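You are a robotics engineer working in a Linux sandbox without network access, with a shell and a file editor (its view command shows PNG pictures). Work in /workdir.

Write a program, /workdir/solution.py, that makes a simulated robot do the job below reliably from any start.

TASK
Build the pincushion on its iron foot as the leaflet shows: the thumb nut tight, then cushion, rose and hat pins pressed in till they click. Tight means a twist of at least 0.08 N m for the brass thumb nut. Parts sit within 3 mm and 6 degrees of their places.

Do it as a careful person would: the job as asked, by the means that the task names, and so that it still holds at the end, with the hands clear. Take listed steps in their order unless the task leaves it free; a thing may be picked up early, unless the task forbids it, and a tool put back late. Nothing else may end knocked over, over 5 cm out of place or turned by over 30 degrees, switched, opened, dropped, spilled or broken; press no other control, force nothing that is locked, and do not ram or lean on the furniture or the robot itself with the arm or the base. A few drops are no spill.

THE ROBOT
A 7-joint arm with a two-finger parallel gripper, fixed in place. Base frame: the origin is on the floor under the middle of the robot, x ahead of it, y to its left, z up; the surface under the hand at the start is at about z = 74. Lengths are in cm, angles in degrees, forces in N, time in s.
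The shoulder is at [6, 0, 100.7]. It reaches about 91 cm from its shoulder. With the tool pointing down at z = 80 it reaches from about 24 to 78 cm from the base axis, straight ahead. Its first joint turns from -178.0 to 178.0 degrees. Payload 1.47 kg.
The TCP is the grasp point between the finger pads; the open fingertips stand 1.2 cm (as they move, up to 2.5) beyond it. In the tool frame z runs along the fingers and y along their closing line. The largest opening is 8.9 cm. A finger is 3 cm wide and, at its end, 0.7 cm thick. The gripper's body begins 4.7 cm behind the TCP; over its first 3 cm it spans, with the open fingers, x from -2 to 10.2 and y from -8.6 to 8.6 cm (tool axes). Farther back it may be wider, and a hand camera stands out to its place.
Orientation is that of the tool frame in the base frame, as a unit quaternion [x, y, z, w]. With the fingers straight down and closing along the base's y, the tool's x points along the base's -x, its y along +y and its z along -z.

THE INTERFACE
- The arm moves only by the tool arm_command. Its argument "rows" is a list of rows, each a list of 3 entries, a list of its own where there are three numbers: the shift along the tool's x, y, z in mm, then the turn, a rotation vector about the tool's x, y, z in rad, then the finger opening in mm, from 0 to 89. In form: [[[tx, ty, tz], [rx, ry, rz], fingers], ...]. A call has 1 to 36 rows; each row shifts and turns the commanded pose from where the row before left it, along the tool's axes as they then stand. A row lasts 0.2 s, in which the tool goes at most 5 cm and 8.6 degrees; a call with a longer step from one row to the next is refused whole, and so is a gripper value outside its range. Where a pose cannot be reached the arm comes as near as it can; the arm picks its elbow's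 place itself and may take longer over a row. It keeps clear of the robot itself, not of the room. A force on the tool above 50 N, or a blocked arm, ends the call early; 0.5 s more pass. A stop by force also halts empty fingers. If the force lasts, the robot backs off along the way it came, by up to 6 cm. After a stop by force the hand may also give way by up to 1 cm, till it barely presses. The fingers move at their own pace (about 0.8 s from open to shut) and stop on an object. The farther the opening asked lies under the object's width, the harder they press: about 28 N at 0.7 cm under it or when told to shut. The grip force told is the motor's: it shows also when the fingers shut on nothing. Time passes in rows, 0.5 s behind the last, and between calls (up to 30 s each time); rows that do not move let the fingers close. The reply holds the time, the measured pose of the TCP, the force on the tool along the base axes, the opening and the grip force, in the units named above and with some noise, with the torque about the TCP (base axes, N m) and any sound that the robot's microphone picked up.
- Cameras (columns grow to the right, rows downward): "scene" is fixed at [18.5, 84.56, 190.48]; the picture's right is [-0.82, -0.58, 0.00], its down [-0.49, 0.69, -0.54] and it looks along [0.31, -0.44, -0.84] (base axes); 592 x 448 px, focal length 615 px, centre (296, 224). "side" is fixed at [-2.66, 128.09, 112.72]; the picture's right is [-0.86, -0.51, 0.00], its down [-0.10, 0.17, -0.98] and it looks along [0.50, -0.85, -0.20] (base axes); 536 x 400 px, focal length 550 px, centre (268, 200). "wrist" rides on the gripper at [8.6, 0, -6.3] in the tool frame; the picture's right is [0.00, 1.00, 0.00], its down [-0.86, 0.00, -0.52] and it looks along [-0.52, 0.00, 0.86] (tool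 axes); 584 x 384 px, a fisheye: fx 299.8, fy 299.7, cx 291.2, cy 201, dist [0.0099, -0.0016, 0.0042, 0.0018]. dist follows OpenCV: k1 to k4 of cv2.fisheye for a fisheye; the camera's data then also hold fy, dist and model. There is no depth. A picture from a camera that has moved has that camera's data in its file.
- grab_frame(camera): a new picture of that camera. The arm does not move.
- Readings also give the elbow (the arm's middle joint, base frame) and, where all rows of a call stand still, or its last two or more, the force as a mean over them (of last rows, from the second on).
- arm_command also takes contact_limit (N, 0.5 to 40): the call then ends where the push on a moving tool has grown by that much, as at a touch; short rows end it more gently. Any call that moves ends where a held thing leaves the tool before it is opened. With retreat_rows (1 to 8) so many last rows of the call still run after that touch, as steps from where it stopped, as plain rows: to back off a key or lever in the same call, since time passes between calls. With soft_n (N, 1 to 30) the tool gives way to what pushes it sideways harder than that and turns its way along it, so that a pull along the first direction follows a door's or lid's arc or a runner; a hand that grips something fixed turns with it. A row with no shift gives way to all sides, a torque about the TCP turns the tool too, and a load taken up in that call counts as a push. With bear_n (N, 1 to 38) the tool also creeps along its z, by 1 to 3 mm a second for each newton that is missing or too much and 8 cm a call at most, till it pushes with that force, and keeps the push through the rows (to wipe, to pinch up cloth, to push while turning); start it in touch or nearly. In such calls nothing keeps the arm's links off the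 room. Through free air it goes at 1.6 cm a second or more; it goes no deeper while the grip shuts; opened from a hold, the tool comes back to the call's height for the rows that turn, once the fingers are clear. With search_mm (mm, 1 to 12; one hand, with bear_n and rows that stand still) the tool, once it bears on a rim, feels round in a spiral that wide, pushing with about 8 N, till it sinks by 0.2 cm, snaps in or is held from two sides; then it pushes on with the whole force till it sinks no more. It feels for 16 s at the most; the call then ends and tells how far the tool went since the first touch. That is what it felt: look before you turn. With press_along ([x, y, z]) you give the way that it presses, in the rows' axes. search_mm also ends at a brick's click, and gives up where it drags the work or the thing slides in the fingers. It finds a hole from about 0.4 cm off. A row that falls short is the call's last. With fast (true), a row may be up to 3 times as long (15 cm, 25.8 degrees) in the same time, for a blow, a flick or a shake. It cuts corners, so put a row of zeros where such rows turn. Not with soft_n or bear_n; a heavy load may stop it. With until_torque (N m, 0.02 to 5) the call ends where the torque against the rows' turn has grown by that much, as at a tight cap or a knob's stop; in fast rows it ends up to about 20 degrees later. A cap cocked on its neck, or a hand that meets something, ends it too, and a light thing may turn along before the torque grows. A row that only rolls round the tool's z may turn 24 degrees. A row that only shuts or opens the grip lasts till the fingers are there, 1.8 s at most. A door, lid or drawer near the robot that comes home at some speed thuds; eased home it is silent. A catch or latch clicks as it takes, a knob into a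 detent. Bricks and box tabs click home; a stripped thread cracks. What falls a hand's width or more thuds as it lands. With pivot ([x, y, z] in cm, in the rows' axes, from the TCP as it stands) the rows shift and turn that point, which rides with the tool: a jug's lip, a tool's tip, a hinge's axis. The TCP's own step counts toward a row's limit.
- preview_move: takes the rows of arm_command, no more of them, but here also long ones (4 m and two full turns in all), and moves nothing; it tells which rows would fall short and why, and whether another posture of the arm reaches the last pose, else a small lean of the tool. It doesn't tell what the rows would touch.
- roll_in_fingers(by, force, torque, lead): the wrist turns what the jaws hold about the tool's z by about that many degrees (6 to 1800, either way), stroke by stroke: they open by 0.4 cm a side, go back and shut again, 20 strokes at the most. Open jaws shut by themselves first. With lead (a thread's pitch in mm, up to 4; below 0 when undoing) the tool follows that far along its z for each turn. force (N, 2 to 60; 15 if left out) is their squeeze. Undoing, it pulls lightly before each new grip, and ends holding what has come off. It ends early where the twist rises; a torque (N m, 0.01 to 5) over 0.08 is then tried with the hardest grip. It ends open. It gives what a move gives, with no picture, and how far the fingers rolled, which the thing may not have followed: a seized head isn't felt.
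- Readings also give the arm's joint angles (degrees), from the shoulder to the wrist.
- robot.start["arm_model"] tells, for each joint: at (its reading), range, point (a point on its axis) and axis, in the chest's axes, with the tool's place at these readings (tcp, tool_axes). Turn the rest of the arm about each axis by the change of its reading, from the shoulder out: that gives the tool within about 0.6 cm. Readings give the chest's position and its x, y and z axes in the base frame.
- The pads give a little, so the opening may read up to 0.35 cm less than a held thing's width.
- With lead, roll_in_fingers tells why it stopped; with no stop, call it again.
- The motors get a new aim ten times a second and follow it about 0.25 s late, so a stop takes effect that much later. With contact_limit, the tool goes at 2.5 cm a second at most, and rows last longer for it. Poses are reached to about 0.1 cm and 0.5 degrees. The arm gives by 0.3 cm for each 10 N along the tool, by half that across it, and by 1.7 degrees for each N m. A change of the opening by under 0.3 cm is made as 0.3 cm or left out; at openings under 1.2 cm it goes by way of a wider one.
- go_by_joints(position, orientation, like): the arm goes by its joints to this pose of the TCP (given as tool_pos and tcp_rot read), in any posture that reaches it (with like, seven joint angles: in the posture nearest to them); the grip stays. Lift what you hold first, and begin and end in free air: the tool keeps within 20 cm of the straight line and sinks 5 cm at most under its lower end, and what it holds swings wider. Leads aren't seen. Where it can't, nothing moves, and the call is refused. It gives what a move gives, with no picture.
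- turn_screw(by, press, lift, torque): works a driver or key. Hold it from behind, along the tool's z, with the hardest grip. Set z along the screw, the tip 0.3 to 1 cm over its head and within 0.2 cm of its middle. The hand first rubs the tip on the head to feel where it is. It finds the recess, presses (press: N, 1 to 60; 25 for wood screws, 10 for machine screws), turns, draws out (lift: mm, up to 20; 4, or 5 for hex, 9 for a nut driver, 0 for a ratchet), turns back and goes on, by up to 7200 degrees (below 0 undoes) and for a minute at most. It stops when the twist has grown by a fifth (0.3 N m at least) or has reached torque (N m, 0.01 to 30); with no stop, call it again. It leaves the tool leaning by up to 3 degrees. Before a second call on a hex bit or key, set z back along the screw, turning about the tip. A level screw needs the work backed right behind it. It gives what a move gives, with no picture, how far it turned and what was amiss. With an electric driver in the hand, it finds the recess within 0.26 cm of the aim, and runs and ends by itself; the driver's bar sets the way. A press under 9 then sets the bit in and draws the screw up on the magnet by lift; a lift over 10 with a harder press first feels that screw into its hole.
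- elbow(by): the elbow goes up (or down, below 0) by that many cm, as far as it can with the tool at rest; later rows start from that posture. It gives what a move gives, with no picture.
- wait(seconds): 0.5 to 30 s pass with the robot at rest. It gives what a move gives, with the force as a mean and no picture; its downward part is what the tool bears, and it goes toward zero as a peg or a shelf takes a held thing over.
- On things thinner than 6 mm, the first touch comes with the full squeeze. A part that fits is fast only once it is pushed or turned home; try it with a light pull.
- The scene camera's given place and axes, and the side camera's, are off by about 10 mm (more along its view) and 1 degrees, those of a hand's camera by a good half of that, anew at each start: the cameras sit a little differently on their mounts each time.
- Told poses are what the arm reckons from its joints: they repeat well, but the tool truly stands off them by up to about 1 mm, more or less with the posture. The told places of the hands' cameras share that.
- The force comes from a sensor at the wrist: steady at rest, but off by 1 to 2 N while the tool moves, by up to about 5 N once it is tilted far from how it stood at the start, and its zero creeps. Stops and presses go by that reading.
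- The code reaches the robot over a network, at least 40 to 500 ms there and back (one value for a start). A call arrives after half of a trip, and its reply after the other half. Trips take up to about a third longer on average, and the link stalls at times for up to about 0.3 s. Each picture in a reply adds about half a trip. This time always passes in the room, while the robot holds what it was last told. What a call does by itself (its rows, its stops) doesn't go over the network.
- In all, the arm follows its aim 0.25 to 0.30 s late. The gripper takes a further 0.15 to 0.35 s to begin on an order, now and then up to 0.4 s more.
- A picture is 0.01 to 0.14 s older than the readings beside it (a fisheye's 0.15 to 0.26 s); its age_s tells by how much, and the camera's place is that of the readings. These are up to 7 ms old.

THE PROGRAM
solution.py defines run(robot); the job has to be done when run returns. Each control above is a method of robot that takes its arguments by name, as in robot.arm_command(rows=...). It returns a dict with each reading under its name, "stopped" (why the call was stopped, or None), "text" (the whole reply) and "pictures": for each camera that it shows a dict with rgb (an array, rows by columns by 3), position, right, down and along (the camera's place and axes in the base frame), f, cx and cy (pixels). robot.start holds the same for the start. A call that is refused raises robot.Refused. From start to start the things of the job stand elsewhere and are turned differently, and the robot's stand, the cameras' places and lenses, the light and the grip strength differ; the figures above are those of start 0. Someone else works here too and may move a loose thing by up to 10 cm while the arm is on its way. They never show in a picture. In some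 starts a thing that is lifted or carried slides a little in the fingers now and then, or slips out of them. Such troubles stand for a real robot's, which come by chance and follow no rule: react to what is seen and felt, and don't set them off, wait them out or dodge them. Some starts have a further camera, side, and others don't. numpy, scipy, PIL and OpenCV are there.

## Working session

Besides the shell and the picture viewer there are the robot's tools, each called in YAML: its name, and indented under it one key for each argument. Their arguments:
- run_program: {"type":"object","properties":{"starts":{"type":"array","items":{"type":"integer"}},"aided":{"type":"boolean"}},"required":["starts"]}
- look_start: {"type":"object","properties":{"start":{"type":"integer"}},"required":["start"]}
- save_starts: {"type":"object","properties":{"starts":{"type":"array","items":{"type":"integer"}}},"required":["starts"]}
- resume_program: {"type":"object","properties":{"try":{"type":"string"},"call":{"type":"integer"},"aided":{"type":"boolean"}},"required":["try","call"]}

Start 0 reads:
time_s: 0.0
tool_pos: [41.15, -10.86, 102.39]
tcp_rot: [0.0, 1.0, 0.0, 0.0]
contact_force: [0.0, 0.0, 0.0]
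wrist_torque: [0.0, 0.0, 0.0]
width: 8.88
finger_force: 0.1
joint angles: [-34.6, -22.3, 14.8, 128.7, 5.8, 72.9, 157.5]
elbow: [1.5, 4.72, 129.69]
chest position: [0.01, -0.0, 100.7]
chest axes: [[1.0, 0.0, 0.0], [0.0, 1.0, 0.0], [0.0, 0.0, 1.0]]
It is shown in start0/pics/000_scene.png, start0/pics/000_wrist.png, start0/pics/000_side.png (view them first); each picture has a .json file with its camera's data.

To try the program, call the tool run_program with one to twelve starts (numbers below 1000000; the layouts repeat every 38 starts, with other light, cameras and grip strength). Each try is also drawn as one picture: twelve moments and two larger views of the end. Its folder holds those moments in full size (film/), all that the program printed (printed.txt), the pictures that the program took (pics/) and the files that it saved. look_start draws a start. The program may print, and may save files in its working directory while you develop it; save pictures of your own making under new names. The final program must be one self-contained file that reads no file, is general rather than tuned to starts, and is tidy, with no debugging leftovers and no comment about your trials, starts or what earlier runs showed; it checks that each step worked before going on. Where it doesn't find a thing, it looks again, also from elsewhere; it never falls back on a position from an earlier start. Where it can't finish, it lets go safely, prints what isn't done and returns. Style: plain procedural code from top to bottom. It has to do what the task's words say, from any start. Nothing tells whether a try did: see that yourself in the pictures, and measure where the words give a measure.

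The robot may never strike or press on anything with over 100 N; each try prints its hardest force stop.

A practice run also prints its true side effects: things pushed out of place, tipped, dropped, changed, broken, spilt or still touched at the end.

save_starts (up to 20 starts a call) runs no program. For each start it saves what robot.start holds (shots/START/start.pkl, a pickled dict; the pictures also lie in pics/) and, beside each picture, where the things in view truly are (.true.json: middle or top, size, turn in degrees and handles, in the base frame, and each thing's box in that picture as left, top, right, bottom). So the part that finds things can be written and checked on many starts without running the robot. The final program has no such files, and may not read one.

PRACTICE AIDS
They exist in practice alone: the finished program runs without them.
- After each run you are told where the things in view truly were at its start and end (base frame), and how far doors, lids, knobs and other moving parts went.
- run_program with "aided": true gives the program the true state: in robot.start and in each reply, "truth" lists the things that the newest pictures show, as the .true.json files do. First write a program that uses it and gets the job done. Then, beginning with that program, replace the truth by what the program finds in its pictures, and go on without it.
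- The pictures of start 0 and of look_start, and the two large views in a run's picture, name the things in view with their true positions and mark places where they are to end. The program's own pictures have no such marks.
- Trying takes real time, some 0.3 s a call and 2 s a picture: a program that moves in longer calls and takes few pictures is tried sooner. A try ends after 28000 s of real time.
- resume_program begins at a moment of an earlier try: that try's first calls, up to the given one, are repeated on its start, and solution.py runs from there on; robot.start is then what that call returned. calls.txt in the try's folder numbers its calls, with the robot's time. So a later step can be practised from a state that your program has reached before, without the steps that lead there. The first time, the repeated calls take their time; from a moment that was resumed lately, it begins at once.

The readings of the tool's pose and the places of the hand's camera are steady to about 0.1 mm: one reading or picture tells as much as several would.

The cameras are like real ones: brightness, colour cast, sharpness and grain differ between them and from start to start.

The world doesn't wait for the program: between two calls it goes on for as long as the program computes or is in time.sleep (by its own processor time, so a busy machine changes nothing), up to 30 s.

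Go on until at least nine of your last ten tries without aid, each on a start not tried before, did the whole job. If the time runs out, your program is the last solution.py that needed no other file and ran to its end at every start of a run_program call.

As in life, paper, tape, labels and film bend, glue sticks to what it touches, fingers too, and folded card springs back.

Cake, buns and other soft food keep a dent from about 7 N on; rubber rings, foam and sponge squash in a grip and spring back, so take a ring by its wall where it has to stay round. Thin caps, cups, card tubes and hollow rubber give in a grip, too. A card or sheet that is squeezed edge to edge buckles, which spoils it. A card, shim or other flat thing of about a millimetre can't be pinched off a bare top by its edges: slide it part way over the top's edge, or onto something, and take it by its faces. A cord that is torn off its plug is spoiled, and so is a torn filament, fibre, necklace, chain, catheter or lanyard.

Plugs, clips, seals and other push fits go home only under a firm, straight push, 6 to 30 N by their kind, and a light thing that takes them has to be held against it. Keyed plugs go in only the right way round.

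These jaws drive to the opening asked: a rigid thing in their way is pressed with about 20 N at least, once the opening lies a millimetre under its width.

```bash
cd /workdir; ls -laR . | head -50; cat start0/pics/*.json; nproc; free -g; python3 -c "import sys, numpy, scipy, cv2; print(sys.version, numpy.__version__, scipy.__version__, cv2.__version__)"; pip list 2>/dev/null
```

```text
.:
total 16
drwxr-xr-x  4 agent agent 4096 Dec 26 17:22 .
drwxr-xr-x 22 root  root  4096 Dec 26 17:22 ..
drwxr-xr-x  2 agent agent 4096 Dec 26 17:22 pics
drwxr-xr-x  3 agent agent 4096 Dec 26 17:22 start0

./pics:
total 8
drwxr-xr-x 2 agent agent 4096 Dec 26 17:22 .
drwxr-xr-x 4 agent agent 4096 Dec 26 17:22 ..

./start0:
total 12
drwxr-xr-x 3 agent agent 4096 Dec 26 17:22 .
drwxr-xr-x 4 agent agent 4096 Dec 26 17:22 ..
drwxr-xr-x 2 agent agent 4096 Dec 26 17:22 pics

./start0/pics:
total 1004
drwxr-xr-x 2 agent agent   4096 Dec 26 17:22 .
drwxr-xr-x 3 agent agent   4096 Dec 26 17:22 ..
-rw-r--r-- 1 agent agent    196 Jan  1  1970 000_scene.json
-rw-r--r-- 1 agent agent 364349 Jan  1  1970 000_scene.png
-rw-r--r-- 1 agent agent    198 Jan  1  1970 000_side.json
-rw-r--r-- 1 agent agent 302554 Jan  1  1970 000_side.png
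-rw-r--r-- 1 agent agent    271 Jan  1  1970 000_wrist.json
-rw-r--r-- 1 agent agent 336554 Jan  1  1970 000_wrist.png
{"position": [18.5, 84.56, 190.48], "right": [-0.8161, -0.5779, 0.0], "down": [-0.4881, 0.6893, -0.5354], "along": [0.3094, -0.4369, -0.8446], "f": 615.4, "cx": 296.0, "cy": 224.0, "age_s": 0.112}{"position": [-2.66, 128.09, 112.72], "right": [-0.8627, -0.5057, 0.0], "down": [-0.0995, 0.1697, -0.9805], "along": [0.4958, -0.8459, -0.1967], "f": 549.5, "cx": 268.0, "cy": 200.0, "age_s": 0.113}{"position": [32.48, -10.77, 108.73], "right": [0.0007, 1.0, 0.0001], "down": [0.8559, -0.0007, 0.5171], "along": [0.5171, -0.0003, -0.8559], "f": 299.8, "cx": 291.2, "cy": 201.0, "fy": 299.7, "dist": [0.0099, -0.0016, 0.0042, 0.0018], "model": "fisheye", "age_s": 0.216}2
               total        used        free      shared  buff/cache   available
Mem:               3           0           3           0           0           3
Swap:              0           0           0
3.13.15 (main, Aug  5 2026, 12:25:43) [GCC 15.3.0] 2.3.5 1.16.1 4.12.0
```

View /workdir/start0/pics/000_scene.png

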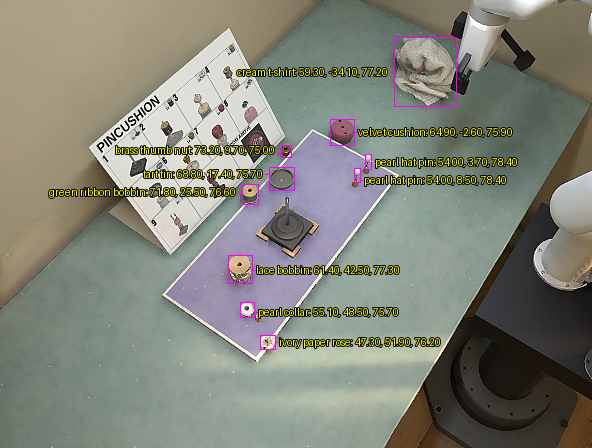

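View /workdir/start0/pics/000_wrist.png

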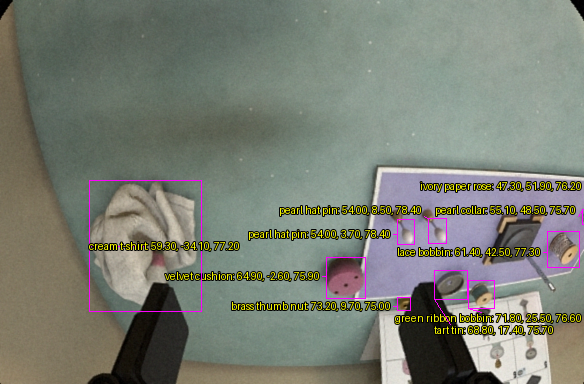

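View /workdir/start0/pics/000_side.png

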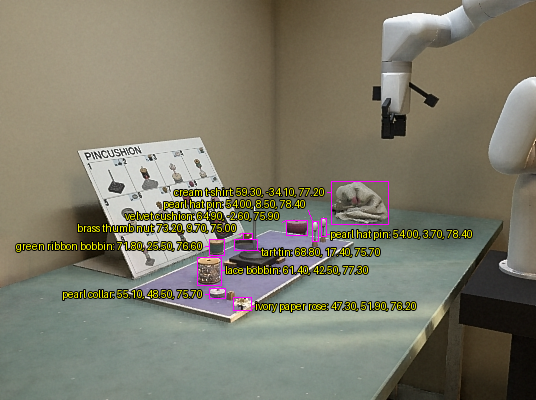

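save_starts:
  starts: [0,1,2,3,4,5,6,7,8,9,10,11,12,13,14,15,16,17,18,19]

```text
shots/0: start.pkl, pics/000_scene.true.json, pics/000_wrist.true.json, pics/000_side.true.json
shots/1: start.pkl, pics/000_scene.true.json, pics/000_wrist.true.json, pics/000_side.true.json
shots/2: start.pkl, pics/000_scene.true.json, pics/000_wrist.true.json, pics/000_side.true.json
shots/3: start.pkl, pics/000_scene.true.json, pics/000_wrist.true.json, pics/000_side.true.json
shots/4: start.pkl, pics/000_scene.true.json, pics/000_wrist.true.json, pics/000_side.true.json
shots/5: start.pkl, pics/000_scene.true.json, pics/000_wrist.true.json, pics/000_side.true.json
shots/6: start.pkl, pics/000_scene.true.json, pics/000_wrist.true.json, pics/000_side.true.json
shots/7: start.pkl, pics/000_scene.true.json, pics/000_wrist.true.json, pics/000_side.true.json
shots/8: start.pkl, pics/000_scene.true.json, pics/000_wrist.true.json, pics/000_side.true.json
shots/9: start.pkl, pics/000_scene.true.json, pics/000_wrist.true.json, pics/000_side.true.json
shots/10: start.pkl, pics/000_scene.true.json, pics/000_wrist.true.json, pics/000_side.true.json
shots/11: start.pkl, pics/000_scene.true.json, pics/000_wrist.true.json, pics/000_side.true.json
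shots/12: start.pkl, pics/000_scene.true.json, pics/000_wrist.true.json, pics/000_side.true.json
shots/13: start.pkl, pics/000_scene.true.json, pics/000_wrist.true.json, pics/000_side.true.json
shots/14: start.pkl, pics/000_scene.true.json, pics/000_wrist.true.json, pics/000_side.true.json
shots/15: start.pkl, pics/000_scene.true.json, pics/000_wrist.true.json, pics/000_side.true.json
shots/16: start.pkl, pics/000_scene.true.json, pics/000_wrist.true.json, pics/000_side.true.json
shots/17: start.pkl, pics/000_scene.true.json, pics/000_wrist.true.json, pics/000_side.true.json
shots/18: start.pkl, pics/000_scene.true.json, pics/000_wrist.true.json, pics/000_side.true.json
shots/19: start.pkl, pics/000_scene.true.json, pics/000_wrist.true.json, pics/000_side.true.json
```

```bash
cd /workdir; ls -R shots | head -40; cat shots/0/pics/*scene*.true.json
```

```text
shots:
0
1
10
11
12
13
14
15
16
17
18
19
2
3
4
5
6
7
8
9

shots/0:
pics
start.pkl

shots/0/pics:
000_scene.json
000_scene.png
000_scene.true.json
000_side.json
000_side.png
000_side.true.json
000_wrist.json
000_wrist.png
000_wrist.true.json

shots/1:
pics
start.pkl
{"time_s": 0.0, "things": [{"name": "lace bobbin", "centre": [61.4, 42.5, 77.3], "size": [4.6, 4.4, 4.4], "yaw": -100.0, "tilt": 0, "foot_top_z": [75.1, 79.5], "box": [228, 255, 252, 283]}, {"name": "pearl collar", "centre": [55.1, 48.5, 75.7], "size": [3.0, 2.9, 1.2], "yaw": 18.0, "tilt": 0, "foot_top_z": [75.1, 76.3], "box": [240, 302, 254, 317]}, {"name": "green ribbon bobbin", "centre": [71.8, 25.5, 76.6], "size": [3.6, 3.4, 3.0], "yaw": -177.0, "tilt": 0, "foot_top_z": [75.1, 78.1], "box": [242, 184, 258, 204]}, {"name": "tart tin", "centre": [68.8, 17.4, 75.7], "size": [5.9, 5.9, 1.2], "yaw": -7.0, "tilt": 0, "foot_top_z": [75.1, 76.3], "box": [269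, 167, 294, 190]}, {"name": "brass thumb nut", "centre": [73.2, 9.7, 75.0], "size": [2.5, 2.5, 2.1], "yaw": 106.0, "tilt": 0, "foot_top_z": [74.0, 76.1], "box": [281, 145, 291, 157]}, {"name": "velvet cushion", "centre": [64.9, -2.6, 75.9], "size": [5.8, 5.8, 3.8], "yaw": 142.0, "tilt": 1, "foot_top_z": [74.0, 77.9], "box": [330, 119, 354, 145]}, {"name": "ivory paper rose", "centre": [47.3, 51.9, 76.2], "size": [3.0, 3.3, 2.2], "yaw": 146.0, "tilt": 0, "foot_top_z": [75.1, 77.3], "box": [260, 335, 275, 349]}, {"name": "pearl hat pin", "centre": [54.0, 8.5, 78.4], "size": [1.4, 1.4, 6.0], "yaw": -90.0, "tilt": 0, "foot_top_z": [75.4, 81.4], "box": [354, 168, 360, 182]}, {"name": "pearl hat pin", "centre": [54.0, 3.7, 78.4], "size": [1.4, 1.4, 6.0], "yaw": -90.0, "tilt": 0, "foot_top_z": [75.4, 81.4], "box": [365, 154, 371, 169]}, {"name": "cream t-shirt", "centre": [59.3, -34.1, 77.2], "corners": [[49.2, -29.0, 74.4], [64.0, -45.8, 74.8], [69.2, -38.5, 74.2], [52.2, -24.1, 74.4]], "top_z": 85.1, "own_corners": [[51.4, -34.5, 74.1], [58.6, -33.7, 74.1], [64.2, -43.9, 74.1], [53.8, -26.4, 74.1]], "lies_open": 0.21, "neck": [67.7, -36.3, 74.5], "box": [394, 37, 456, 106]}]}
```

save_starts:
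  starts: [20,21,22,23,24,25,26,27,28,29,30,31,32,33,34,35,36,37]

```text
shots/20: start.pkl, pics/000_scene.true.json, pics/000_wrist.true.json, pics/000_side.true.json
shots/21: start.pkl, pics/000_scene.true.json, pics/000_wrist.true.json, pics/000_side.true.json
shots/22: start.pkl, pics/000_scene.true.json, pics/000_wrist.true.json, pics/000_side.true.json
shots/23: start.pkl, pics/000_scene.true.json, pics/000_wrist.true.json, pics/000_side.true.json
shots/24: start.pkl, pics/000_scene.true.json, pics/000_wrist.true.json, pics/000_side.true.json
shots/25: start.pkl, pics/000_scene.true.json, pics/000_wrist.true.json, pics/000_side.true.json
shots/26: start.pkl, pics/000_scene.true.json, pics/000_wrist.true.json, pics/000_side.true.json
shots/27: start.pkl, pics/000_scene.true.json, pics/000_wrist.true.json, pics/000_side.true.json
shots/28: start.pkl, pics/000_scene.true.json, pics/000_wrist.true.json, pics/000_side.true.json
shots/29: start.pkl, pics/000_scene.true.json, pics/000_wrist.true.json, pics/000_side.true.json
shots/30: start.pkl, pics/000_scene.true.json, pics/000_wrist.true.json, pics/000_side.true.json
shots/31: start.pkl, pics/000_scene.true.json, pics/000_wrist.true.json, pics/000_side.true.json
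shots/32: start.pkl, pics/000_scene.true.json, pics/000_wrist.true.json, pics/000_side.true.json
shots/33: start.pkl, pics/000_scene.true.json, pics/000_wrist.true.json, pics/000_side.true.json
shots/34: start.pkl, pics/000_scene.true.json, pics/000_wrist.true.json, pics/000_side.true.json
shots/35: start.pkl, pics/000_scene.true.json, pics/000_wrist.true.json, pics/000_side.true.json
shots/36: start.pkl, pics/000_scene.true.json, pics/000_wrist.true.json, pics/000_side.true.json
shots/37: start.pkl, pics/000_scene.true.json, pics/000_wrist.true.json, pics/000_side.true.json
```

```bash
cd /workdir; python3 -c "
import pickle, json, numpy as np
s=pickle.load(open('shots/0/start.pkl','rb'))
for k,v in s.items():
    if k=='pictures':
        for c,p in v.items(): print(c,{a:(b.shape if a=='rgb' else b) for a,b in p.items()})
    else: print(k,v)
"
python3 -c "
from PIL import Image
im=Image.open('shots/0/pics/000_scene.png'); print(im.size)
im.crop((70,20,420,370)).resize((1400,1400),Image.LANCZOS).save('/tmp/a.png')
im=Image.open('shots/0/pics/000_side.png'); print(im.size)
im.crop((60,130,360,330)).resize((1500,1000),Image.LANCZOS).save('/tmp/b.png')
"
```

```text
stopped None
text time_s: 0.0
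tool_pos: [41.15, -10.86, 102.39]
tcp_rot: [0.0, 1.0, 0.0, 0.0]
contact_force: [0.0, 0.0, 0.0]
wrist_torque: [0.0, 0.0, 0.0]
width: 8.88
finger_force: 0.1
joint angles: [-34.6, -22.3, 14.8, 128.7, 5.8, 72.9, 157.5]
elbow: [1.5, 4.72, 129.69]
chest position: [0.01, -0.0, 100.7]
chest axes: [[1.0, 0.0, 0.0], [0.0, 1.0, 0.0], [0.0, 0.0, 1.0]]
time_s 0.0
tool_pos [41.15, -10.86, 102.39]
tcp_rot [0.0, 1.0, 0.0, 0.0]
contact_force [0.0, 0.0, 0.0]
wrist_torque [0.0, 0.0, 0.0]
width 8.88
finger_force 0.1
joint angles [-34.6, -22.3, 14.8, 128.7, 5.8, 72.9, 157.5]
elbow [1.5, 4.72, 129.69]
chest position [0.01, -0.0, 100.7]
chest axes [[1.0, 0.0, 0.0], [0.0, 1.0, 0.0], [0.0, 0.0, 1.0]]
scene {'position': array([ 18.5 ,  84.56, 190.48]), 'right': array([-0.8161, -0.5779,  0.    ]), 'down': array([-0.4881,  0.6893, -0.5354]), 'along': array([ 0.3094, -0.4369, -0.8446]), 'f': 615.4, 'cx': 296.0, 'cy': 224.0, 'age_s': 0.112, 'rgb': (448, 592, 3)}
wrist {'position': array([ 32.48, -10.77, 108.73]), 'right': array([7.e-04, 1.e+00, 1.e-04]), 'down': array([ 8.559e-01, -7.000e-04,  5.171e-01]), 'along': array([ 5.171e-01, -3.000e-04, -8.559e-01]), 'f': 299.8, 'cx': 291.2, 'cy': 201.0, 'fy': 299.7, 'dist': array([ 0.0099, -0.0016,  0.0042,  0.0018]), 'model': 'fisheye', 'age_s': 0.216, 'rgb': (384, 584, 3)}
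side {'position': array([ -2.66, 128.09, 112.72]), 'right': array([-0.8627, -0.5057,  0.    ]), 'down': array([-0.0995,  0.1697, -0.9805]), 'along': array([ 0.4958, -0.8459, -0.1967]), 'f': 549.5, 'cx': 268.0, 'cy': 200.0, 'age_s': 0.113, 'rgb': (400, 536, 3)}
arm_model {'at': [-34.55, -22.25, 14.82, 128.71, 5.81, 72.95, 157.5], 'range': [[-175.0, 175.0], [-116.0, 118.0], [-175.0, 175.0], [-3.0, 181.0], [-175.0, 175.0], [-95.0, 178.0], [-175.0, 175.0]], 'point': [[6.0, 0.0, 0.0], [6.0, 0.0, 0.0], [-3.14, 6.29, 27.12], [1.49, 4.73, 29.04], [34.13, -7.94, 26.37], [34.13, -7.94, 26.37], [41.15, -10.85, 16.67]], 'axis': [[0.0, 0.0, 1.0], [0.5672, 0.8236, 0.0], [-0.3119, 0.2148, 0.9255], [0.3534, 0.9305, -0.0969], [0.8833, -0.3659, -0.2932], [0.3827, 0.9239, -0.0001], [0.0, -0.0001, -1.0]], 'slides': [False, False, False, False, False, False, False], 'tcp': [41.15, -10.85, 1.69], 'tool_axes': [[-1.0, 0.0001, 0.0], [0.0001, 1.0, -0.0001], [0.0, -0.0001, -1.0]]}
(592, 448)
(536, 400)
```

View /tmp/a.png

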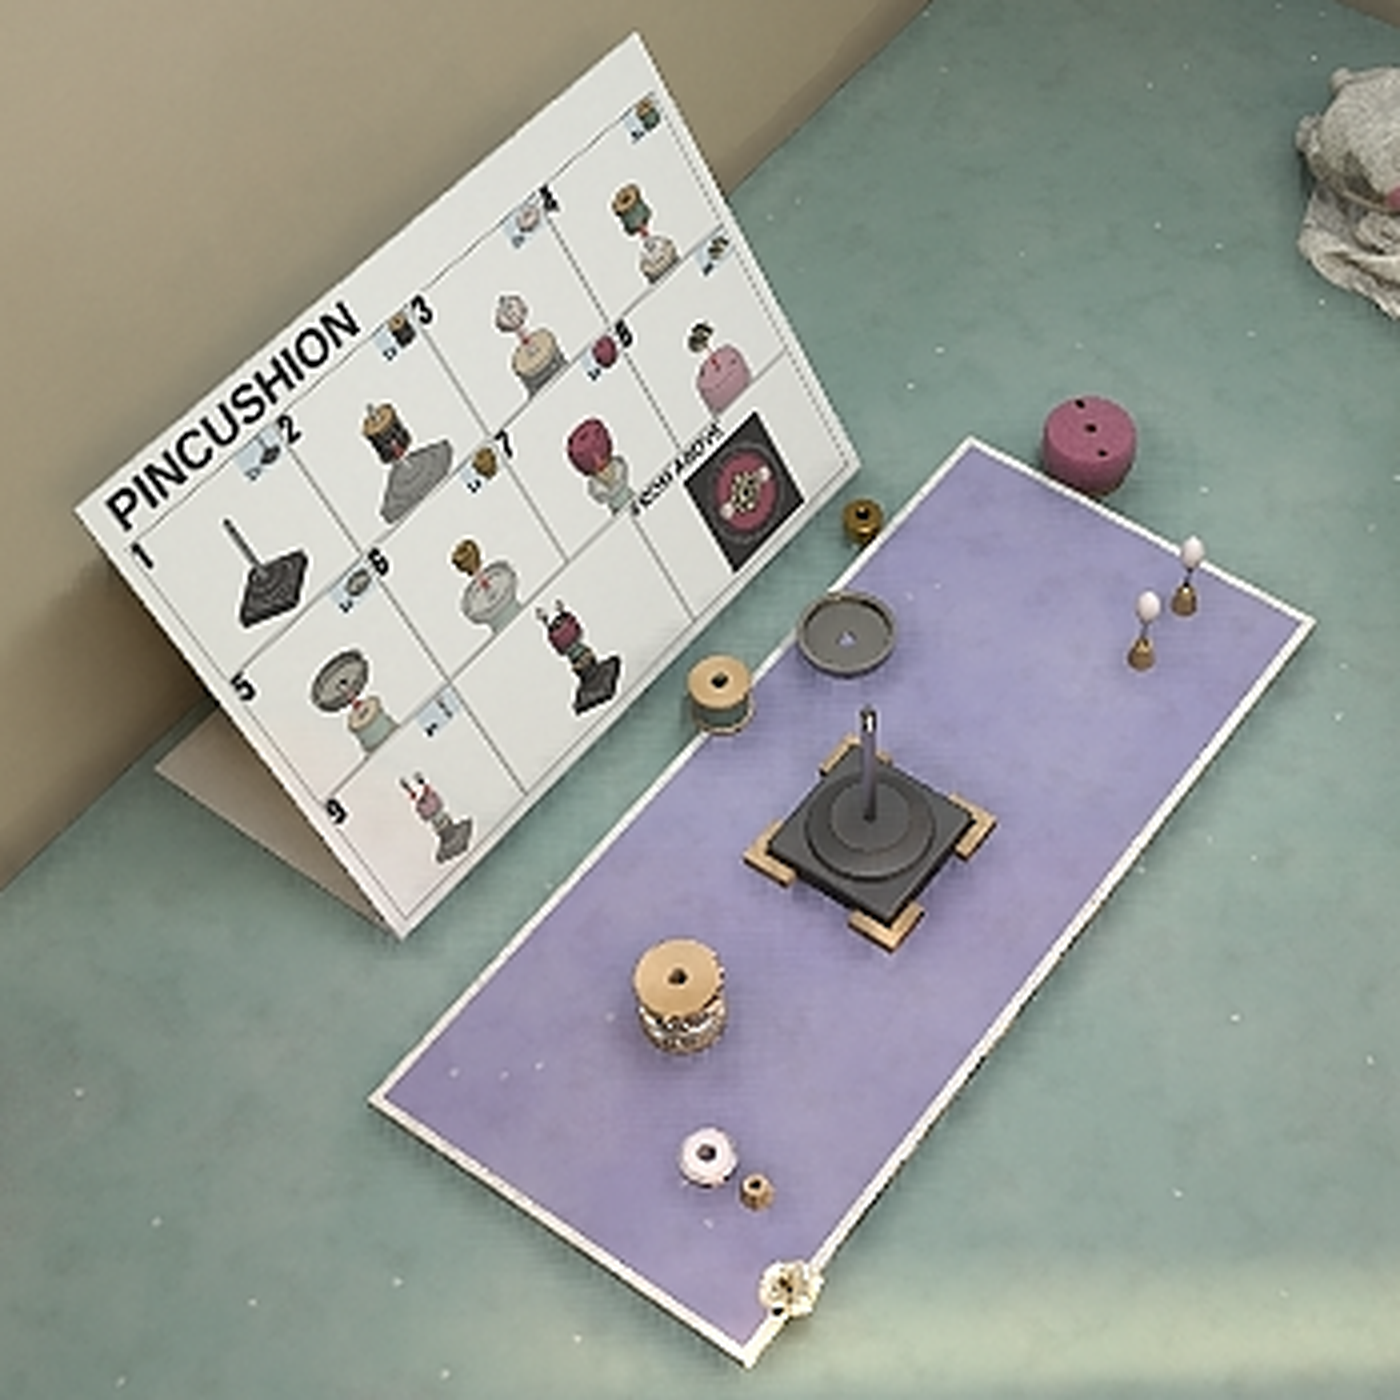

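View /tmp/b.png

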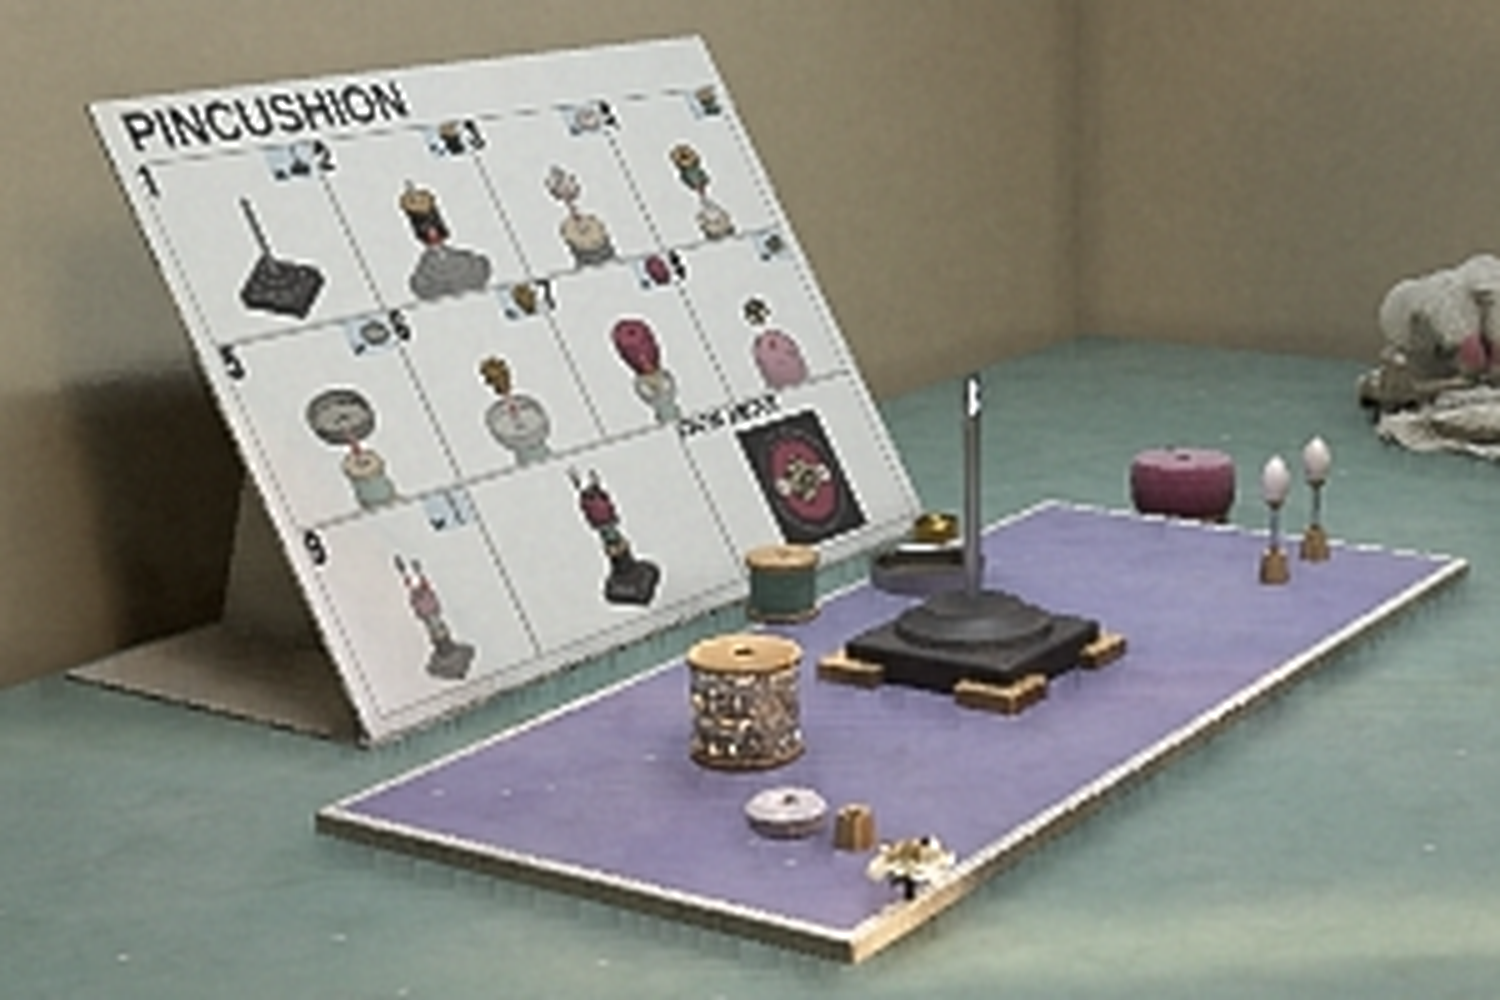

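```bash
cd /workdir; python3 -c "
import json,glob,pickle
for s in range(38):
    th={}
    for c in ['scene','wrist','side']:
        try: d=json.load(open(f'shots/{s}/pics/000_{c}.true.json'))
        except: continue
        for t in d['things']:
            th[(t['name'],tuple(t.get('centre',[0])))]=t
    st=pickle.load(open(f'shots/{s}/start.pkl','rb'))
    print('==',s,st['tool_pos'],st['tcp_rot'],st['chest position'], list(st['pictures']))
    for k,t in th.items():
        print('   ',t['name'],t.get('centre'),t.get('size'),t.get('yaw'),t.get('tilt'),t.get('foot_top_z'))
" > /tmp/all.txt; head -130 /tmp/all.txt; grep '==' /tmp/all.txt
python3 -c "
from PIL import Image
for k in range(0,38,9):
    W=Image.new('RGB',(592*3,448*3))
    for i,s in enumerate(range(k,min(38,k+9))):
        W.paste(Image.open(f'shots/{s}/pics/000_scene.png'),(592*(i%3),448*(i//3)))
    W.save(f'/tmp/m{k}.png')
"
```

```text
== 0 [41.15, -10.86, 102.39] [0.0, 1.0, 0.0, 0.0] [0.01, -0.0, 100.7] ['scene', 'wrist', 'side']
    lace bobbin [61.4, 42.5, 77.3] [4.6, 4.4, 4.4] -100.0 0 [75.1, 79.5]
    pearl collar [55.1, 48.5, 75.7] [3.0, 2.9, 1.2] 18.0 0 [75.1, 76.3]
    green ribbon bobbin [71.8, 25.5, 76.6] [3.6, 3.4, 3.0] -177.0 0 [75.1, 78.1]
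    tart tin [68.8, 17.4, 75.7] [5.9, 5.9, 1.2] -7.0 0 [75.1, 76.3]
    brass thumb nut [73.2, 9.7, 75.0] [2.5, 2.5, 2.1] 106.0 0 [74.0, 76.1]
    velvet cushion [64.9, -2.6, 75.9] [5.8, 5.8, 3.8] 142.0 1 [74.0, 77.9]
    ivory paper rose [47.3, 51.9, 76.2] [3.0, 3.3, 2.2] 146.0 0 [75.1, 77.3]
    pearl hat pin [54.0, 8.5, 78.4] [1.4, 1.4, 6.0] -90.0 0 [75.4, 81.4]
    pearl hat pin [54.0, 3.7, 78.4] [1.4, 1.4, 6.0] -90.0 0 [75.4, 81.4]
    cream t-shirt [59.3, -34.1, 77.2] None None None None
== 1 [53.28, -3.6, 104.1] [0.0, 1.0, 0.0, 0.0] [0.02, -0.0, 100.69] ['scene', 'wrist', 'side']
    lace bobbin [68.4, 42.7, 77.3] [4.6, 4.4, 4.4] -13.0 0 [75.1, 79.5]
    pearl collar [67.1, 35.3, 75.7] [3.0, 2.9, 1.2] 87.0 0 [75.1, 76.3]
    green ribbon bobbin [61.9, 15.3, 76.6] [3.6, 3.4, 3.0] 73.0 0 [75.1, 78.1]
    tart tin [70.3, 10.7, 75.7] [5.9, 5.9, 1.2] -19.0 0 [75.1, 76.3]
    brass thumb nut [68.1, 1.4, 76.1] [2.5, 2.5, 2.1] -5.0 0 [75.1, 77.2]
    velvet cushion [47.4, 10.6, 77.0] [5.8, 5.8, 3.8] -150.0 0 [75.1, 78.9]
    ivory paper rose [43.4, 25.6, 75.1] [3.0, 3.3, 2.2] -125.0 0 [74.0, 76.3]
    pearl hat pin [54.0, 3.5, 78.4] [1.4, 1.4, 6.0] -90.0 0 [75.4, 81.4]
    pearl hat pin [54.0, -1.3, 78.4] [1.4, 1.4, 6.0] -90.0 0 [75.4, 81.4]
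    iron foot [59.5, 23.0, 81.7] [8.4, 8.4, 13.2] -90.0 0 [75.1, 88.3]
    lilac project board [59.5, 23.0, 75.3] [56.0, 25.0, 2.6] -90.0 0 [74.0, 76.6]
== 2 [35.79, 14.12, 106.55] [-0.001, 1.0, 0.0, 0.0] [0.02, -0.0, 100.71] ['scene', 'wrist', 'side']
    lace bobbin [68.4, 20.0, 77.3] [4.6, 4.4, 4.4] -105.0 0 [75.1, 79.5]
    pearl collar [68.5, 33.3, 75.7] [3.0, 2.9, 1.2] -13.0 0 [75.1, 76.3]
    green ribbon bobbin [60.1, 26.8, 76.6] [3.6, 3.4, 3.0] -112.0 0 [75.1, 78.1]
    tart tin [70.6, -5.8, 75.7] [5.9, 5.9, 1.2] 17.0 0 [75.1, 76.3]
    brass thumb nut [75.5, -14.2, 75.0] [2.5, 2.5, 2.1] 64.0 180 [74.0, 76.1]
    velvet cushion [61.5, -24.7, 75.9] [5.8, 5.8, 3.8] -62.0 0 [74.0, 77.8]
    ivory paper rose [50.5, 32.5, 76.2] [3.0, 3.3, 2.2] 38.0 0 [75.1, 77.3]
    pearl hat pin [54.0, -11.5, 78.4] [1.4, 1.4, 6.0] -90.0 0 [75.4, 81.4]
    pearl hat pin [54.0, -16.3, 78.4] [1.4, 1.4, 6.0] -90.0 0 [75.4, 81.4]
    iron foot [59.5, 8.0, 81.7] [8.4, 8.4, 13.2] -90.0 0 [75.1, 88.3]
    lilac project board [59.5, 8.0, 75.3] [56.0, 25.0, 2.6] -90.0 0 [74.0, 76.6]
== 3 [45.22, 9.81, 102.38] [-0.001, 1.0, -0.001, 0.0] [0.01, -0.0, 100.69] ['scene', 'wrist', 'side']
    lace bobbin [53.8, 29.4, 77.3] [4.6, 4.4, 4.4] 131.0 0 [75.1, 79.5]
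    pearl collar [69.6, 30.9, 75.7] [3.0, 2.9, 1.2] -76.0 0 [75.1, 76.3]
    green ribbon bobbin [58.7, 47.8, 76.0] [3.6, 3.4, 3.0] 169.0 22 [73.9, 78.2]
    tart tin [65.5, 6.0, 75.7] [5.9, 5.9, 1.2] -90.0 0 [75.1, 76.3]
    brass thumb nut [65.1, 0.4, 76.1] [2.5, 2.5, 2.1] -170.0 0 [75.1, 77.2]
    velvet cushion [71.7, -9.5, 76.7] [5.8, 5.8, 3.8] -79.0 26 [73.3, 80.2]
    ivory paper rose [47.0, 18.1, 76.2] [3.0, 3.3, 2.2] 56.0 0 [75.1, 77.4]
    pearl hat pin [54.0, -1.5, 78.4] [1.4, 1.4, 6.0] -90.0 0 [75.4, 81.4]
    pearl hat pin [54.0, -6.3, 78.4] [1.4, 1.4, 6.0] -90.0 0 [75.4, 81.4]
    iron foot [59.5, 18.0, 81.7] [8.4, 8.4, 13.2] -90.0 0 [75.1, 88.3]
    lilac project board [59.5, 18.0, 75.3] [56.0, 25.0, 2.6] -90.0 0 [74.0, 76.6]
== 4 [37.49, 11.13, 110.57] [-0.001, 1.0, -0.002, 0.0] [0.0, 0.0, 100.68] ['scene', 'wrist', 'side']
    lace bobbin [61.6, 42.5, 76.9] [4.6, 4.4, 4.4] -155.0 22 [73.7, 80.0]
    pearl collar [67.9, 37.3, 75.7] [3.0, 2.9, 1.2] -37.0 0 [75.1, 76.3]
    green ribbon bobbin [60.8, 32.3, 76.6] [3.6, 3.4, 3.0] 11.0 0 [75.1, 78.1]
    tart tin [68.7, -2.5, 75.7] [5.9, 5.9, 1.2] 86.0 0 [75.1, 76.3]
    brass thumb nut [76.8, -5.1, 76.1] [2.5, 2.5, 2.1] 114.0 0 [75.1, 77.2]
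    velvet cushion [72.9, -16.5, 76.6] [5.8, 5.8, 3.8] -132.0 19 [73.4, 79.7]
    ivory paper rose [54.2, 27.1, 76.2] [3.0, 3.3, 2.2] 90.0 0 [75.1, 77.3]
    pearl hat pin [59.0, -6.5, 78.4] [1.4, 1.4, 6.0] -90.0 0 [75.4, 81.4]
    pearl hat pin [59.0, -11.3, 78.4] [1.4, 1.4, 6.0] -90.0 0 [75.4, 81.4]
    iron foot [64.5, 13.0, 81.7] [8.4, 8.4, 13.2] -90.0 0 [75.1, 88.3]
    lilac project board [64.5, 13.0, 75.3] [56.0, 25.0, 2.6] -90.0 0 [74.0, 76.6]
== 5 [37.55, 2.29, 110.28] [0.0, 1.0, 0.0, 0.0] [0.01, 0.01, 100.7] ['scene', 'wrist', 'side']
    lace bobbin [63.2, 40.0, 76.2] [4.6, 4.4, 4.4] -1.0 90 [73.3, 79.0]
    pearl collar [70.9, 26.6, 75.7] [3.0, 2.9, 1.2] -14.0 0 [75.1, 76.3]
    green ribbon bobbin [62.2, 25.1, 76.6] [3.6, 3.4, 3.0] 13.0 0 [75.1, 78.1]
    tart tin [64.0, -4.9, 75.7] [5.9, 5.9, 1.2] 175.0 0 [75.1, 76.3]
    brass thumb nut [71.6, -4.8, 76.1] [2.5, 2.5, 2.1] -127.0 0 [75.1, 77.2]
    velvet cushion [70.6, -19.1, 77.0] [5.8, 5.8, 3.8] -115.0 0 [75.1, 78.9]
    ivory paper rose [45.8, 16.2, 74.9] [3.0, 3.3, 2.2] 21.0 38 [72.7, 77.2]
    pearl hat pin [54.0, -11.5, 78.4] [1.4, 1.4, 6.0] -90.0 0 [75.4, 81.4]
    pearl hat pin [54.0, -16.3, 78.4] [1.4, 1.4, 6.0] -90.0 0 [75.4, 81.4]
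    iron foot [59.5, 8.0, 81.7] [8.4, 8.4, 13.2] -90.0 0 [75.1, 88.3]
    lilac project board [59.5, 8.0, 75.3] [56.0, 25.0, 2.6] -90.0 0 [74.0, 76.6]
== 6 [19.63, 42.91, 102.62] [0.0, 1.0, -0.001, 0.0] [0.0, -0.01, 100.7] ['scene', 'wrist', 'side']
    lace bobbin [56.9, 49.9, 77.3] [4.6, 4.4, 4.4] 89.0 0 [75.1, 79.5]
    pearl collar [67.6, 43.4, 75.7] [3.0, 2.9, 1.2] 116.0 0 [75.1, 76.3]
    green ribbon bobbin [60.5, 36.5, 76.6] [3.6, 3.4, 3.0] -133.0 0 [75.1, 78.1]
    tart tin [63.6, 12.6, 75.7] [5.9, 5.9, 1.2] 89.0 0 [75.1, 76.3]
    brass thumb nut [63.7, 3.0, 76.1] [2.5, 2.5, 2.1] -35.0 0 [75.1, 77.2]
    velvet cushion [51.8, 12.1, 77.0] [5.8, 5.8, 3.8] 10.0 0 [75.1, 78.9]
    ivory paper rose [45.1, 47.4, 75.1] [3.0, 3.3, 2.2] 51.0 0 [74.0, 76.3]
    pearl hat pin [54.0, 3.5, 78.4] [1.4, 1.4, 6.0] -90.0 0 [75.4, 81.4]
    pearl hat pin [54.0, -1.3, 78.4] [1.4, 1.4, 6.0] -90.0 0 [75.4, 81.4]
== 7 [46.71, 5.03, 100.66] [0.0, 1.0, 0.0, 0.0] [0.0, -0.02, 100.7] ['scene', 'wrist', 'side']
    lace bobbin [58.1, 53.4, 76.2] [4.6, 4.4, 4.4] -152.0 0 [74.0, 78.4]
    pearl collar [54.3, 36.8, 75.7] [3.0, 2.9, 1.2] 85.0 0 [75.1, 76.3]
    green ribbon bobbin [53.7, 31.4, 76.6] [3.6, 3.4, 3.0] -127.0 0 [75.1, 78.1]
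    tart tin [65.5, 11.0, 75.7] [5.9, 5.9, 1.2] -90.0 0 [75.1, 76.3]
    brass thumb nut [71.7, 2.9, 76.1] [2.5, 2.5, 2.1] 121.0 0 [75.1, 77.2]
    velvet cushion [67.1, -4.9, 77.0] [5.8, 5.8, 3.8] -126.0 0 [75.1, 78.9]
    ivory paper rose [44.0, 30.1, 75.1] [3.0, 3.3, 2.2] 147.0 0 [74.0, 76.3]
    pearl hat pin [54.0, 3.5, 78.4] [1.4, 1.4, 6.0] -90.0 0 [75.4, 81.4]
    pearl hat pin [54.0, -1.3, 78.4] [1.4, 1.4, 6.0] -90.0 0 [75.4, 81.4]
    iron foot [59.5, 23.0, 81.7] [8.4, 8.4, 13.2] -90.0 0 [75.1, 88.3]
    lilac project board [59.5, 23.0, 75.3] [56.0, 25.0, 2.6] -90.0 0 [74.0, 76.6]
== 8 [30.06, 36.24, 109.51] [0.001, 1.0, 0.0, 0.0] [-0.0, -0.01, 100.69] ['scene', 'wrist', 'side']
    lace bobbin [54.6, 39.9, 77.3] [4.6, 4.4, 4.4] -178.0 0 [75.1, 79.5]
    pearl collar [60.4, 36.1, 75.7] [3.0, 2.9, 1.2] 39.0 0 [75.1, 76.3]
    green ribbon bobbin [56.0, 27.5, 76.6] [3.6, 3.4, 3.0] 77.0 0 [75.1, 78.1]
    tart tin [68.5, -1.2, 75.7] [5.9, 5.9, 1.2] -174.0 0 [75.1, 76.3]
    brass thumb nut [65.5, -7.5, 76.1] [2.5, 2.5, 2.1] -90.0 0 [75.1, 77.2]
    velvet cushion [67.0, -15.9, 76.7] [5.8, 5.8, 3.8] -100.0 26 [73.6, 79.9]
    ivory paper rose [44.7, 26.3, 75.1] [3.0, 3.3, 2.2] -102.0 0 [74.0, 76.3]
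    pearl hat pin [54.0, -6.5, 78.4] [1.4, 1.4, 6.0] -90.0 0 [75.4, 81.4]
    pearl hat pin [54.0, -11.3, 78.4] [1.4, 1.4, 6.0] -90.0 0 [75.4, 81.4]
== 9 [39.06, 3.08, 109.58] [0.0, 1.0, 0.0, -0.001] [-0.01, 0.0, 100.71] ['scene', 'wrist', 'side']
    lace bobbin [74.4, 4.3, 77.0] [4.6, 4.4, 4.4] 153.0 58 [73.7, 80.4]
    pearl collar [69.7, -7.4, 75.7] [3.0, 2.9, 1.2] 111.0 0 [75.1, 76.3]
    green ribbon bobbin [56.7, 12.2, 76.6] [3.6, 3.4, 3.0] 74.0 0 [75.1, 78.1]
    tart tin [68.0, -15.7, 75.7] [5.9, 5.9, 1.2] 106.0 0 [75.1, 76.3]
    brass thumb nut [69.4, -23.0, 76.1] [2.5, 2.5, 2.1] 83.0 0 [75.1, 77.2]
    velvet cushion [54.5, -14.0, 77.0] [5.8, 5.8, 3.8] -90.0 0 [75.1, 78.9]
    ivory paper rose [45.8, 17.2, 74.9] [3.0, 3.3, 2.2] 37.0 39 [72.6, 77.2]
    pearl hat pin [54.0, -21.5, 78.4] [1.4, 1.4, 6.0] -90.0 0 [75.4, 81.4]
    pearl hat pin [54.0, -26.3, 78.4] [1.4, 1.4, 6.0] -90.0 0 [75.4, 81.4]
    iron foot [59.5, -2.0, 81.7] [8.4, 8.4, 13.2] -90.0 0 [75.1, 88.3]
    lilac project board [59.5, -2.0, 75.3] [56.0, 25.0, 2.6] -90.0 0 [74.0, 76.6]
== 10 [46.56, 26.08, 108.73] [-0.001, 1.0, 0.0, 0.0] [-0.0, 0.0, 100.7] ['scene', 'wrist', 'side']
    lace bobbin [72.3, 19.1, 77.3] [4.6, 4.4, 4.4] 85.0 0 [75.1, 79.5]
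    pearl collar [72.0, 11.8, 75.7] [3.0, 2.9, 1.2] -7.0 0 [75.1, 76.3]
    green ribbon bobbin [76.8, 36.4, 76.6] [3.6, 3.4, 3.0] -6.0 0 [75.1, 78.1]
    tart tin [70.3, -0.8, 75.7] [5.9, 5.9, 1.2] -8.0 0 [75.1, 76.3]
    brass thumb nut [76.9, 7.9, 76.1] [2.5, 2.5, 2.1] 133.0 0 [75.1, 77.2]
    velvet cushion [74.1, -10.9, 76.8] [5.8, 5.8, 3.8] 134.0 27 [73.2, 80.3]
    ivory paper rose [52.4, 16.8, 76.2] [3.0, 3.3, 2.2] -139.0 0 [75.1, 77.3]
    pearl hat pin [59.0, -1.5, 78.4] [1.4, 1.4, 6.0] -90.0 0 [75.4, 81.4]
    pearl hat pin [59.0, -6.3, 78.4] [1.4, 1.4, 6.0] -90.0 0 [75.4, 81.4]
    iron foot [64.5, 18.0, 81.7] [8.4, 8.4, 13.2] -90.0 0 [75.1, 88.3]
    lilac project board [64.5, 18.0, 75.3] [56.0, 25.0, 2.6] -90.0 0 [74.0, 76.6]
== 11 [45.86, 6.2, 104.34] [0.0, 1.0, 0.0, 0.0] [0.01, 0.02, 100.72] ['scene', 'wrist', 'side']
    lace bobbin [73.2, 8.2, 77.3] [4.6, 4.4, 4.4] 168.0 0 [75.1, 79.5]
    pearl collar [61.4, 27.9, 75.7] [3.0, 2.9, 1.2] -15.0 0 [75.1, 76.3]
== 0 [41.15, -10.86, 102.39] [0.0, 1.0, 0.0, 0.0] [0.01, -0.0, 100.7] ['scene', 'wrist', 'side']
== 1 [53.28, -3.6, 104.1] [0.0, 1.0, 0.0, 0.0] [0.02, -0.0, 100.69] ['scene', 'wrist', 'side']
== 2 [35.79, 14.12, 106.55] [-0.001, 1.0, 0.0, 0.0] [0.02, -0.0, 100.71] ['scene', 'wrist', 'side']
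== 3 [45.22, 9.81, 102.38] [-0.001, 1.0, -0.001, 0.0] [0.01, -0.0, 100.69] ['scene', 'wrist', 'side']
== 4 [37.49, 11.13, 110.57] [-0.001, 1.0, -0.002, 0.0] [0.0, 0.0, 100.68] ['scene', 'wrist', 'side']
== 5 [37.55, 2.29, 110.28] [0.0, 1.0, 0.0, 0.0] [0.01, 0.01, 100.7] ['scene', 'wrist', 'side']
== 6 [19.63, 42.91, 102.62] [0.0, 1.0, -0.001, 0.0] [0.0, -0.01, 100.7] ['scene', 'wrist', 'side']
== 7 [46.71, 5.03, 100.66] [0.0, 1.0, 0.0, 0.0] [0.0, -0.02, 100.7] ['scene', 'wrist', 'side']
== 8 [30.06, 36.24, 109.51] [0.001, 1.0, 0.0, 0.0] [-0.0, -0.01, 100.69] ['scene', 'wrist', 'side']
== 9 [39.06, 3.08, 109.58] [0.0, 1.0, 0.0, -0.001] [-0.01, 0.0, 100.71] ['scene', 'wrist', 'side']
== 10 [46.56, 26.08, 108.73] [-0.001, 1.0, 0.0, 0.0] [-0.0, 0.0, 100.7] ['scene', 'wrist', 'side']
== 11 [45.86, 6.2, 104.34] [0.0, 1.0, 0.0, 0.0] [0.01, 0.02, 100.72] ['scene', 'wrist', 'side']
== 12 [41.27, -22.98, 109.32] [0.0, 1.0, 0.0, 0.0] [-0.0, -0.01, 100.7] ['scene', 'wrist', 'side']
== 13 [26.86, 32.87, 100.93] [0.0, 1.0, -0.001, 0.001] [0.0, 0.02, 100.69] ['scene', 'wrist', 'side']
== 14 [40.46, -8.42, 106.14] [0.0, 1.0, 0.0, 0.002] [-0.01, 0.01, 100.7] ['scene', 'wrist', 'side']
== 15 [42.44, -32.43, 106.64] [0.0, 1.0, 0.0, 0.0] [0.02, -0.01, 100.69] ['scene', 'wrist', 'side']
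== 16 [44.35, 29.84, 101.39] [0.0, 1.0, 0.001, 0.001] [-0.02, 0.01, 100.68] ['scene', 'wrist', 'side']
== 17 [41.92, 27.18, 107.45] [0.0, 1.0, 0.0, 0.0] [0.01, 0.02, 100.71] ['scene', 'wrist', 'side']
== 18 [41.93, -8.91, 110.5] [-0.001, 1.0, 0.0, 0.0] [0.01, 0.01, 100.7] ['scene', 'wrist', 'side']
== 19 [47.92, 23.11, 109.38] [-0.002, 1.0, -0.001, 0.001] [0.01, -0.02, 100.71] ['scene', 'wrist', 'side']
== 20 [41.74, -19.97, 110.58] [0.0, 1.0, 0.0, 0.0] [-0.01, 0.0, 100.7] ['scene', 'wrist', 'side']
== 21 [46.24, -2.59, 99.74] [0.0, 1.0, 0.0, 0.001] [0.01, 0.0, 100.71] ['scene', 'wrist', 'side']
== 22 [37.14, 12.42, 103.4] [0.0, 1.0, 0.0, 0.0] [0.01, 0.01, 100.71] ['scene', 'wrist', 'side']
== 23 [46.25, 6.78, 104.06] [-0.001, 1.0, 0.001, -0.001] [0.0, -0.01, 100.7] ['scene', 'wrist', 'side']
== 24 [51.5, 6.48, 104.34] [-0.001, 1.0, -0.001, 0.0] [0.0, -0.01, 100.69] ['scene', 'wrist', 'side']
== 25 [40.29, 17.22, 100.36] [0.0, 1.0, 0.0, 0.0] [0.01, 0.01, 100.69] ['scene', 'wrist', 'side']
== 26 [40.75, -3.15, 104.9] [0.0, 1.0, -0.001, 0.0] [0.01, -0.01, 100.72] ['scene', 'wrist', 'side']
== 27 [47.28, 24.85, 108.81] [-0.001, 1.0, 0.001, 0.001] [-0.0, -0.0, 100.7] ['scene', 'wrist', 'side']
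== 28 [36.02, 39.42, 109.68] [-0.001, 1.0, 0.0, 0.0] [0.01, 0.01, 100.69] ['scene', 'wrist', 'side']
== 29 [41.05, 13.26, 102.07] [0.0, 1.0, 0.0, 0.0] [-0.0, 0.0, 100.72] ['scene', 'wrist', 'side']
== 30 [31.11, 32.19, 100.88] [0.0, 1.0, 0.0, 0.0] [-0.0, 0.02, 100.7] ['scene', 'wrist', 'side']
== 31 [35.2, 33.78, 104.4] [0.0, 1.0, 0.0, 0.0] [0.0, -0.0, 100.7] ['scene', 'wrist', 'side']
== 32 [37.68, 10.71, 108.73] [0.0, 1.0, 0.0, 0.001] [0.0, 0.0, 100.72] ['scene', 'wrist', 'side']
== 33 [45.28, 9.45, 101.18] [0.0, 1.0, 0.001, 0.0] [0.02, -0.0, 100.69] ['scene', 'wrist', 'side']
== 34 [45.03, -20.16, 105.07] [-0.002, 1.0, 0.0, -0.001] [0.01, -0.01, 100.7] ['scene', 'wrist', 'side']
== 35 [45.76, -5.27, 108.54] [0.0, 1.0, 0.0, 0.001] [-0.0, 0.01, 100.69] ['scene', 'wrist', 'side']
== 36 [41.67, -11.95, 102.07] [0.0, 1.0, 0.0, 0.001] [-0.01, 0.0, 100.69] ['scene', 'wrist', 'side']
== 37 [40.12, -6.04, 106.27] [-0.002, 1.0, 0.0, 0.001] [-0.01, 0.0, 100.69] ['scene', 'wrist', 'side']
```

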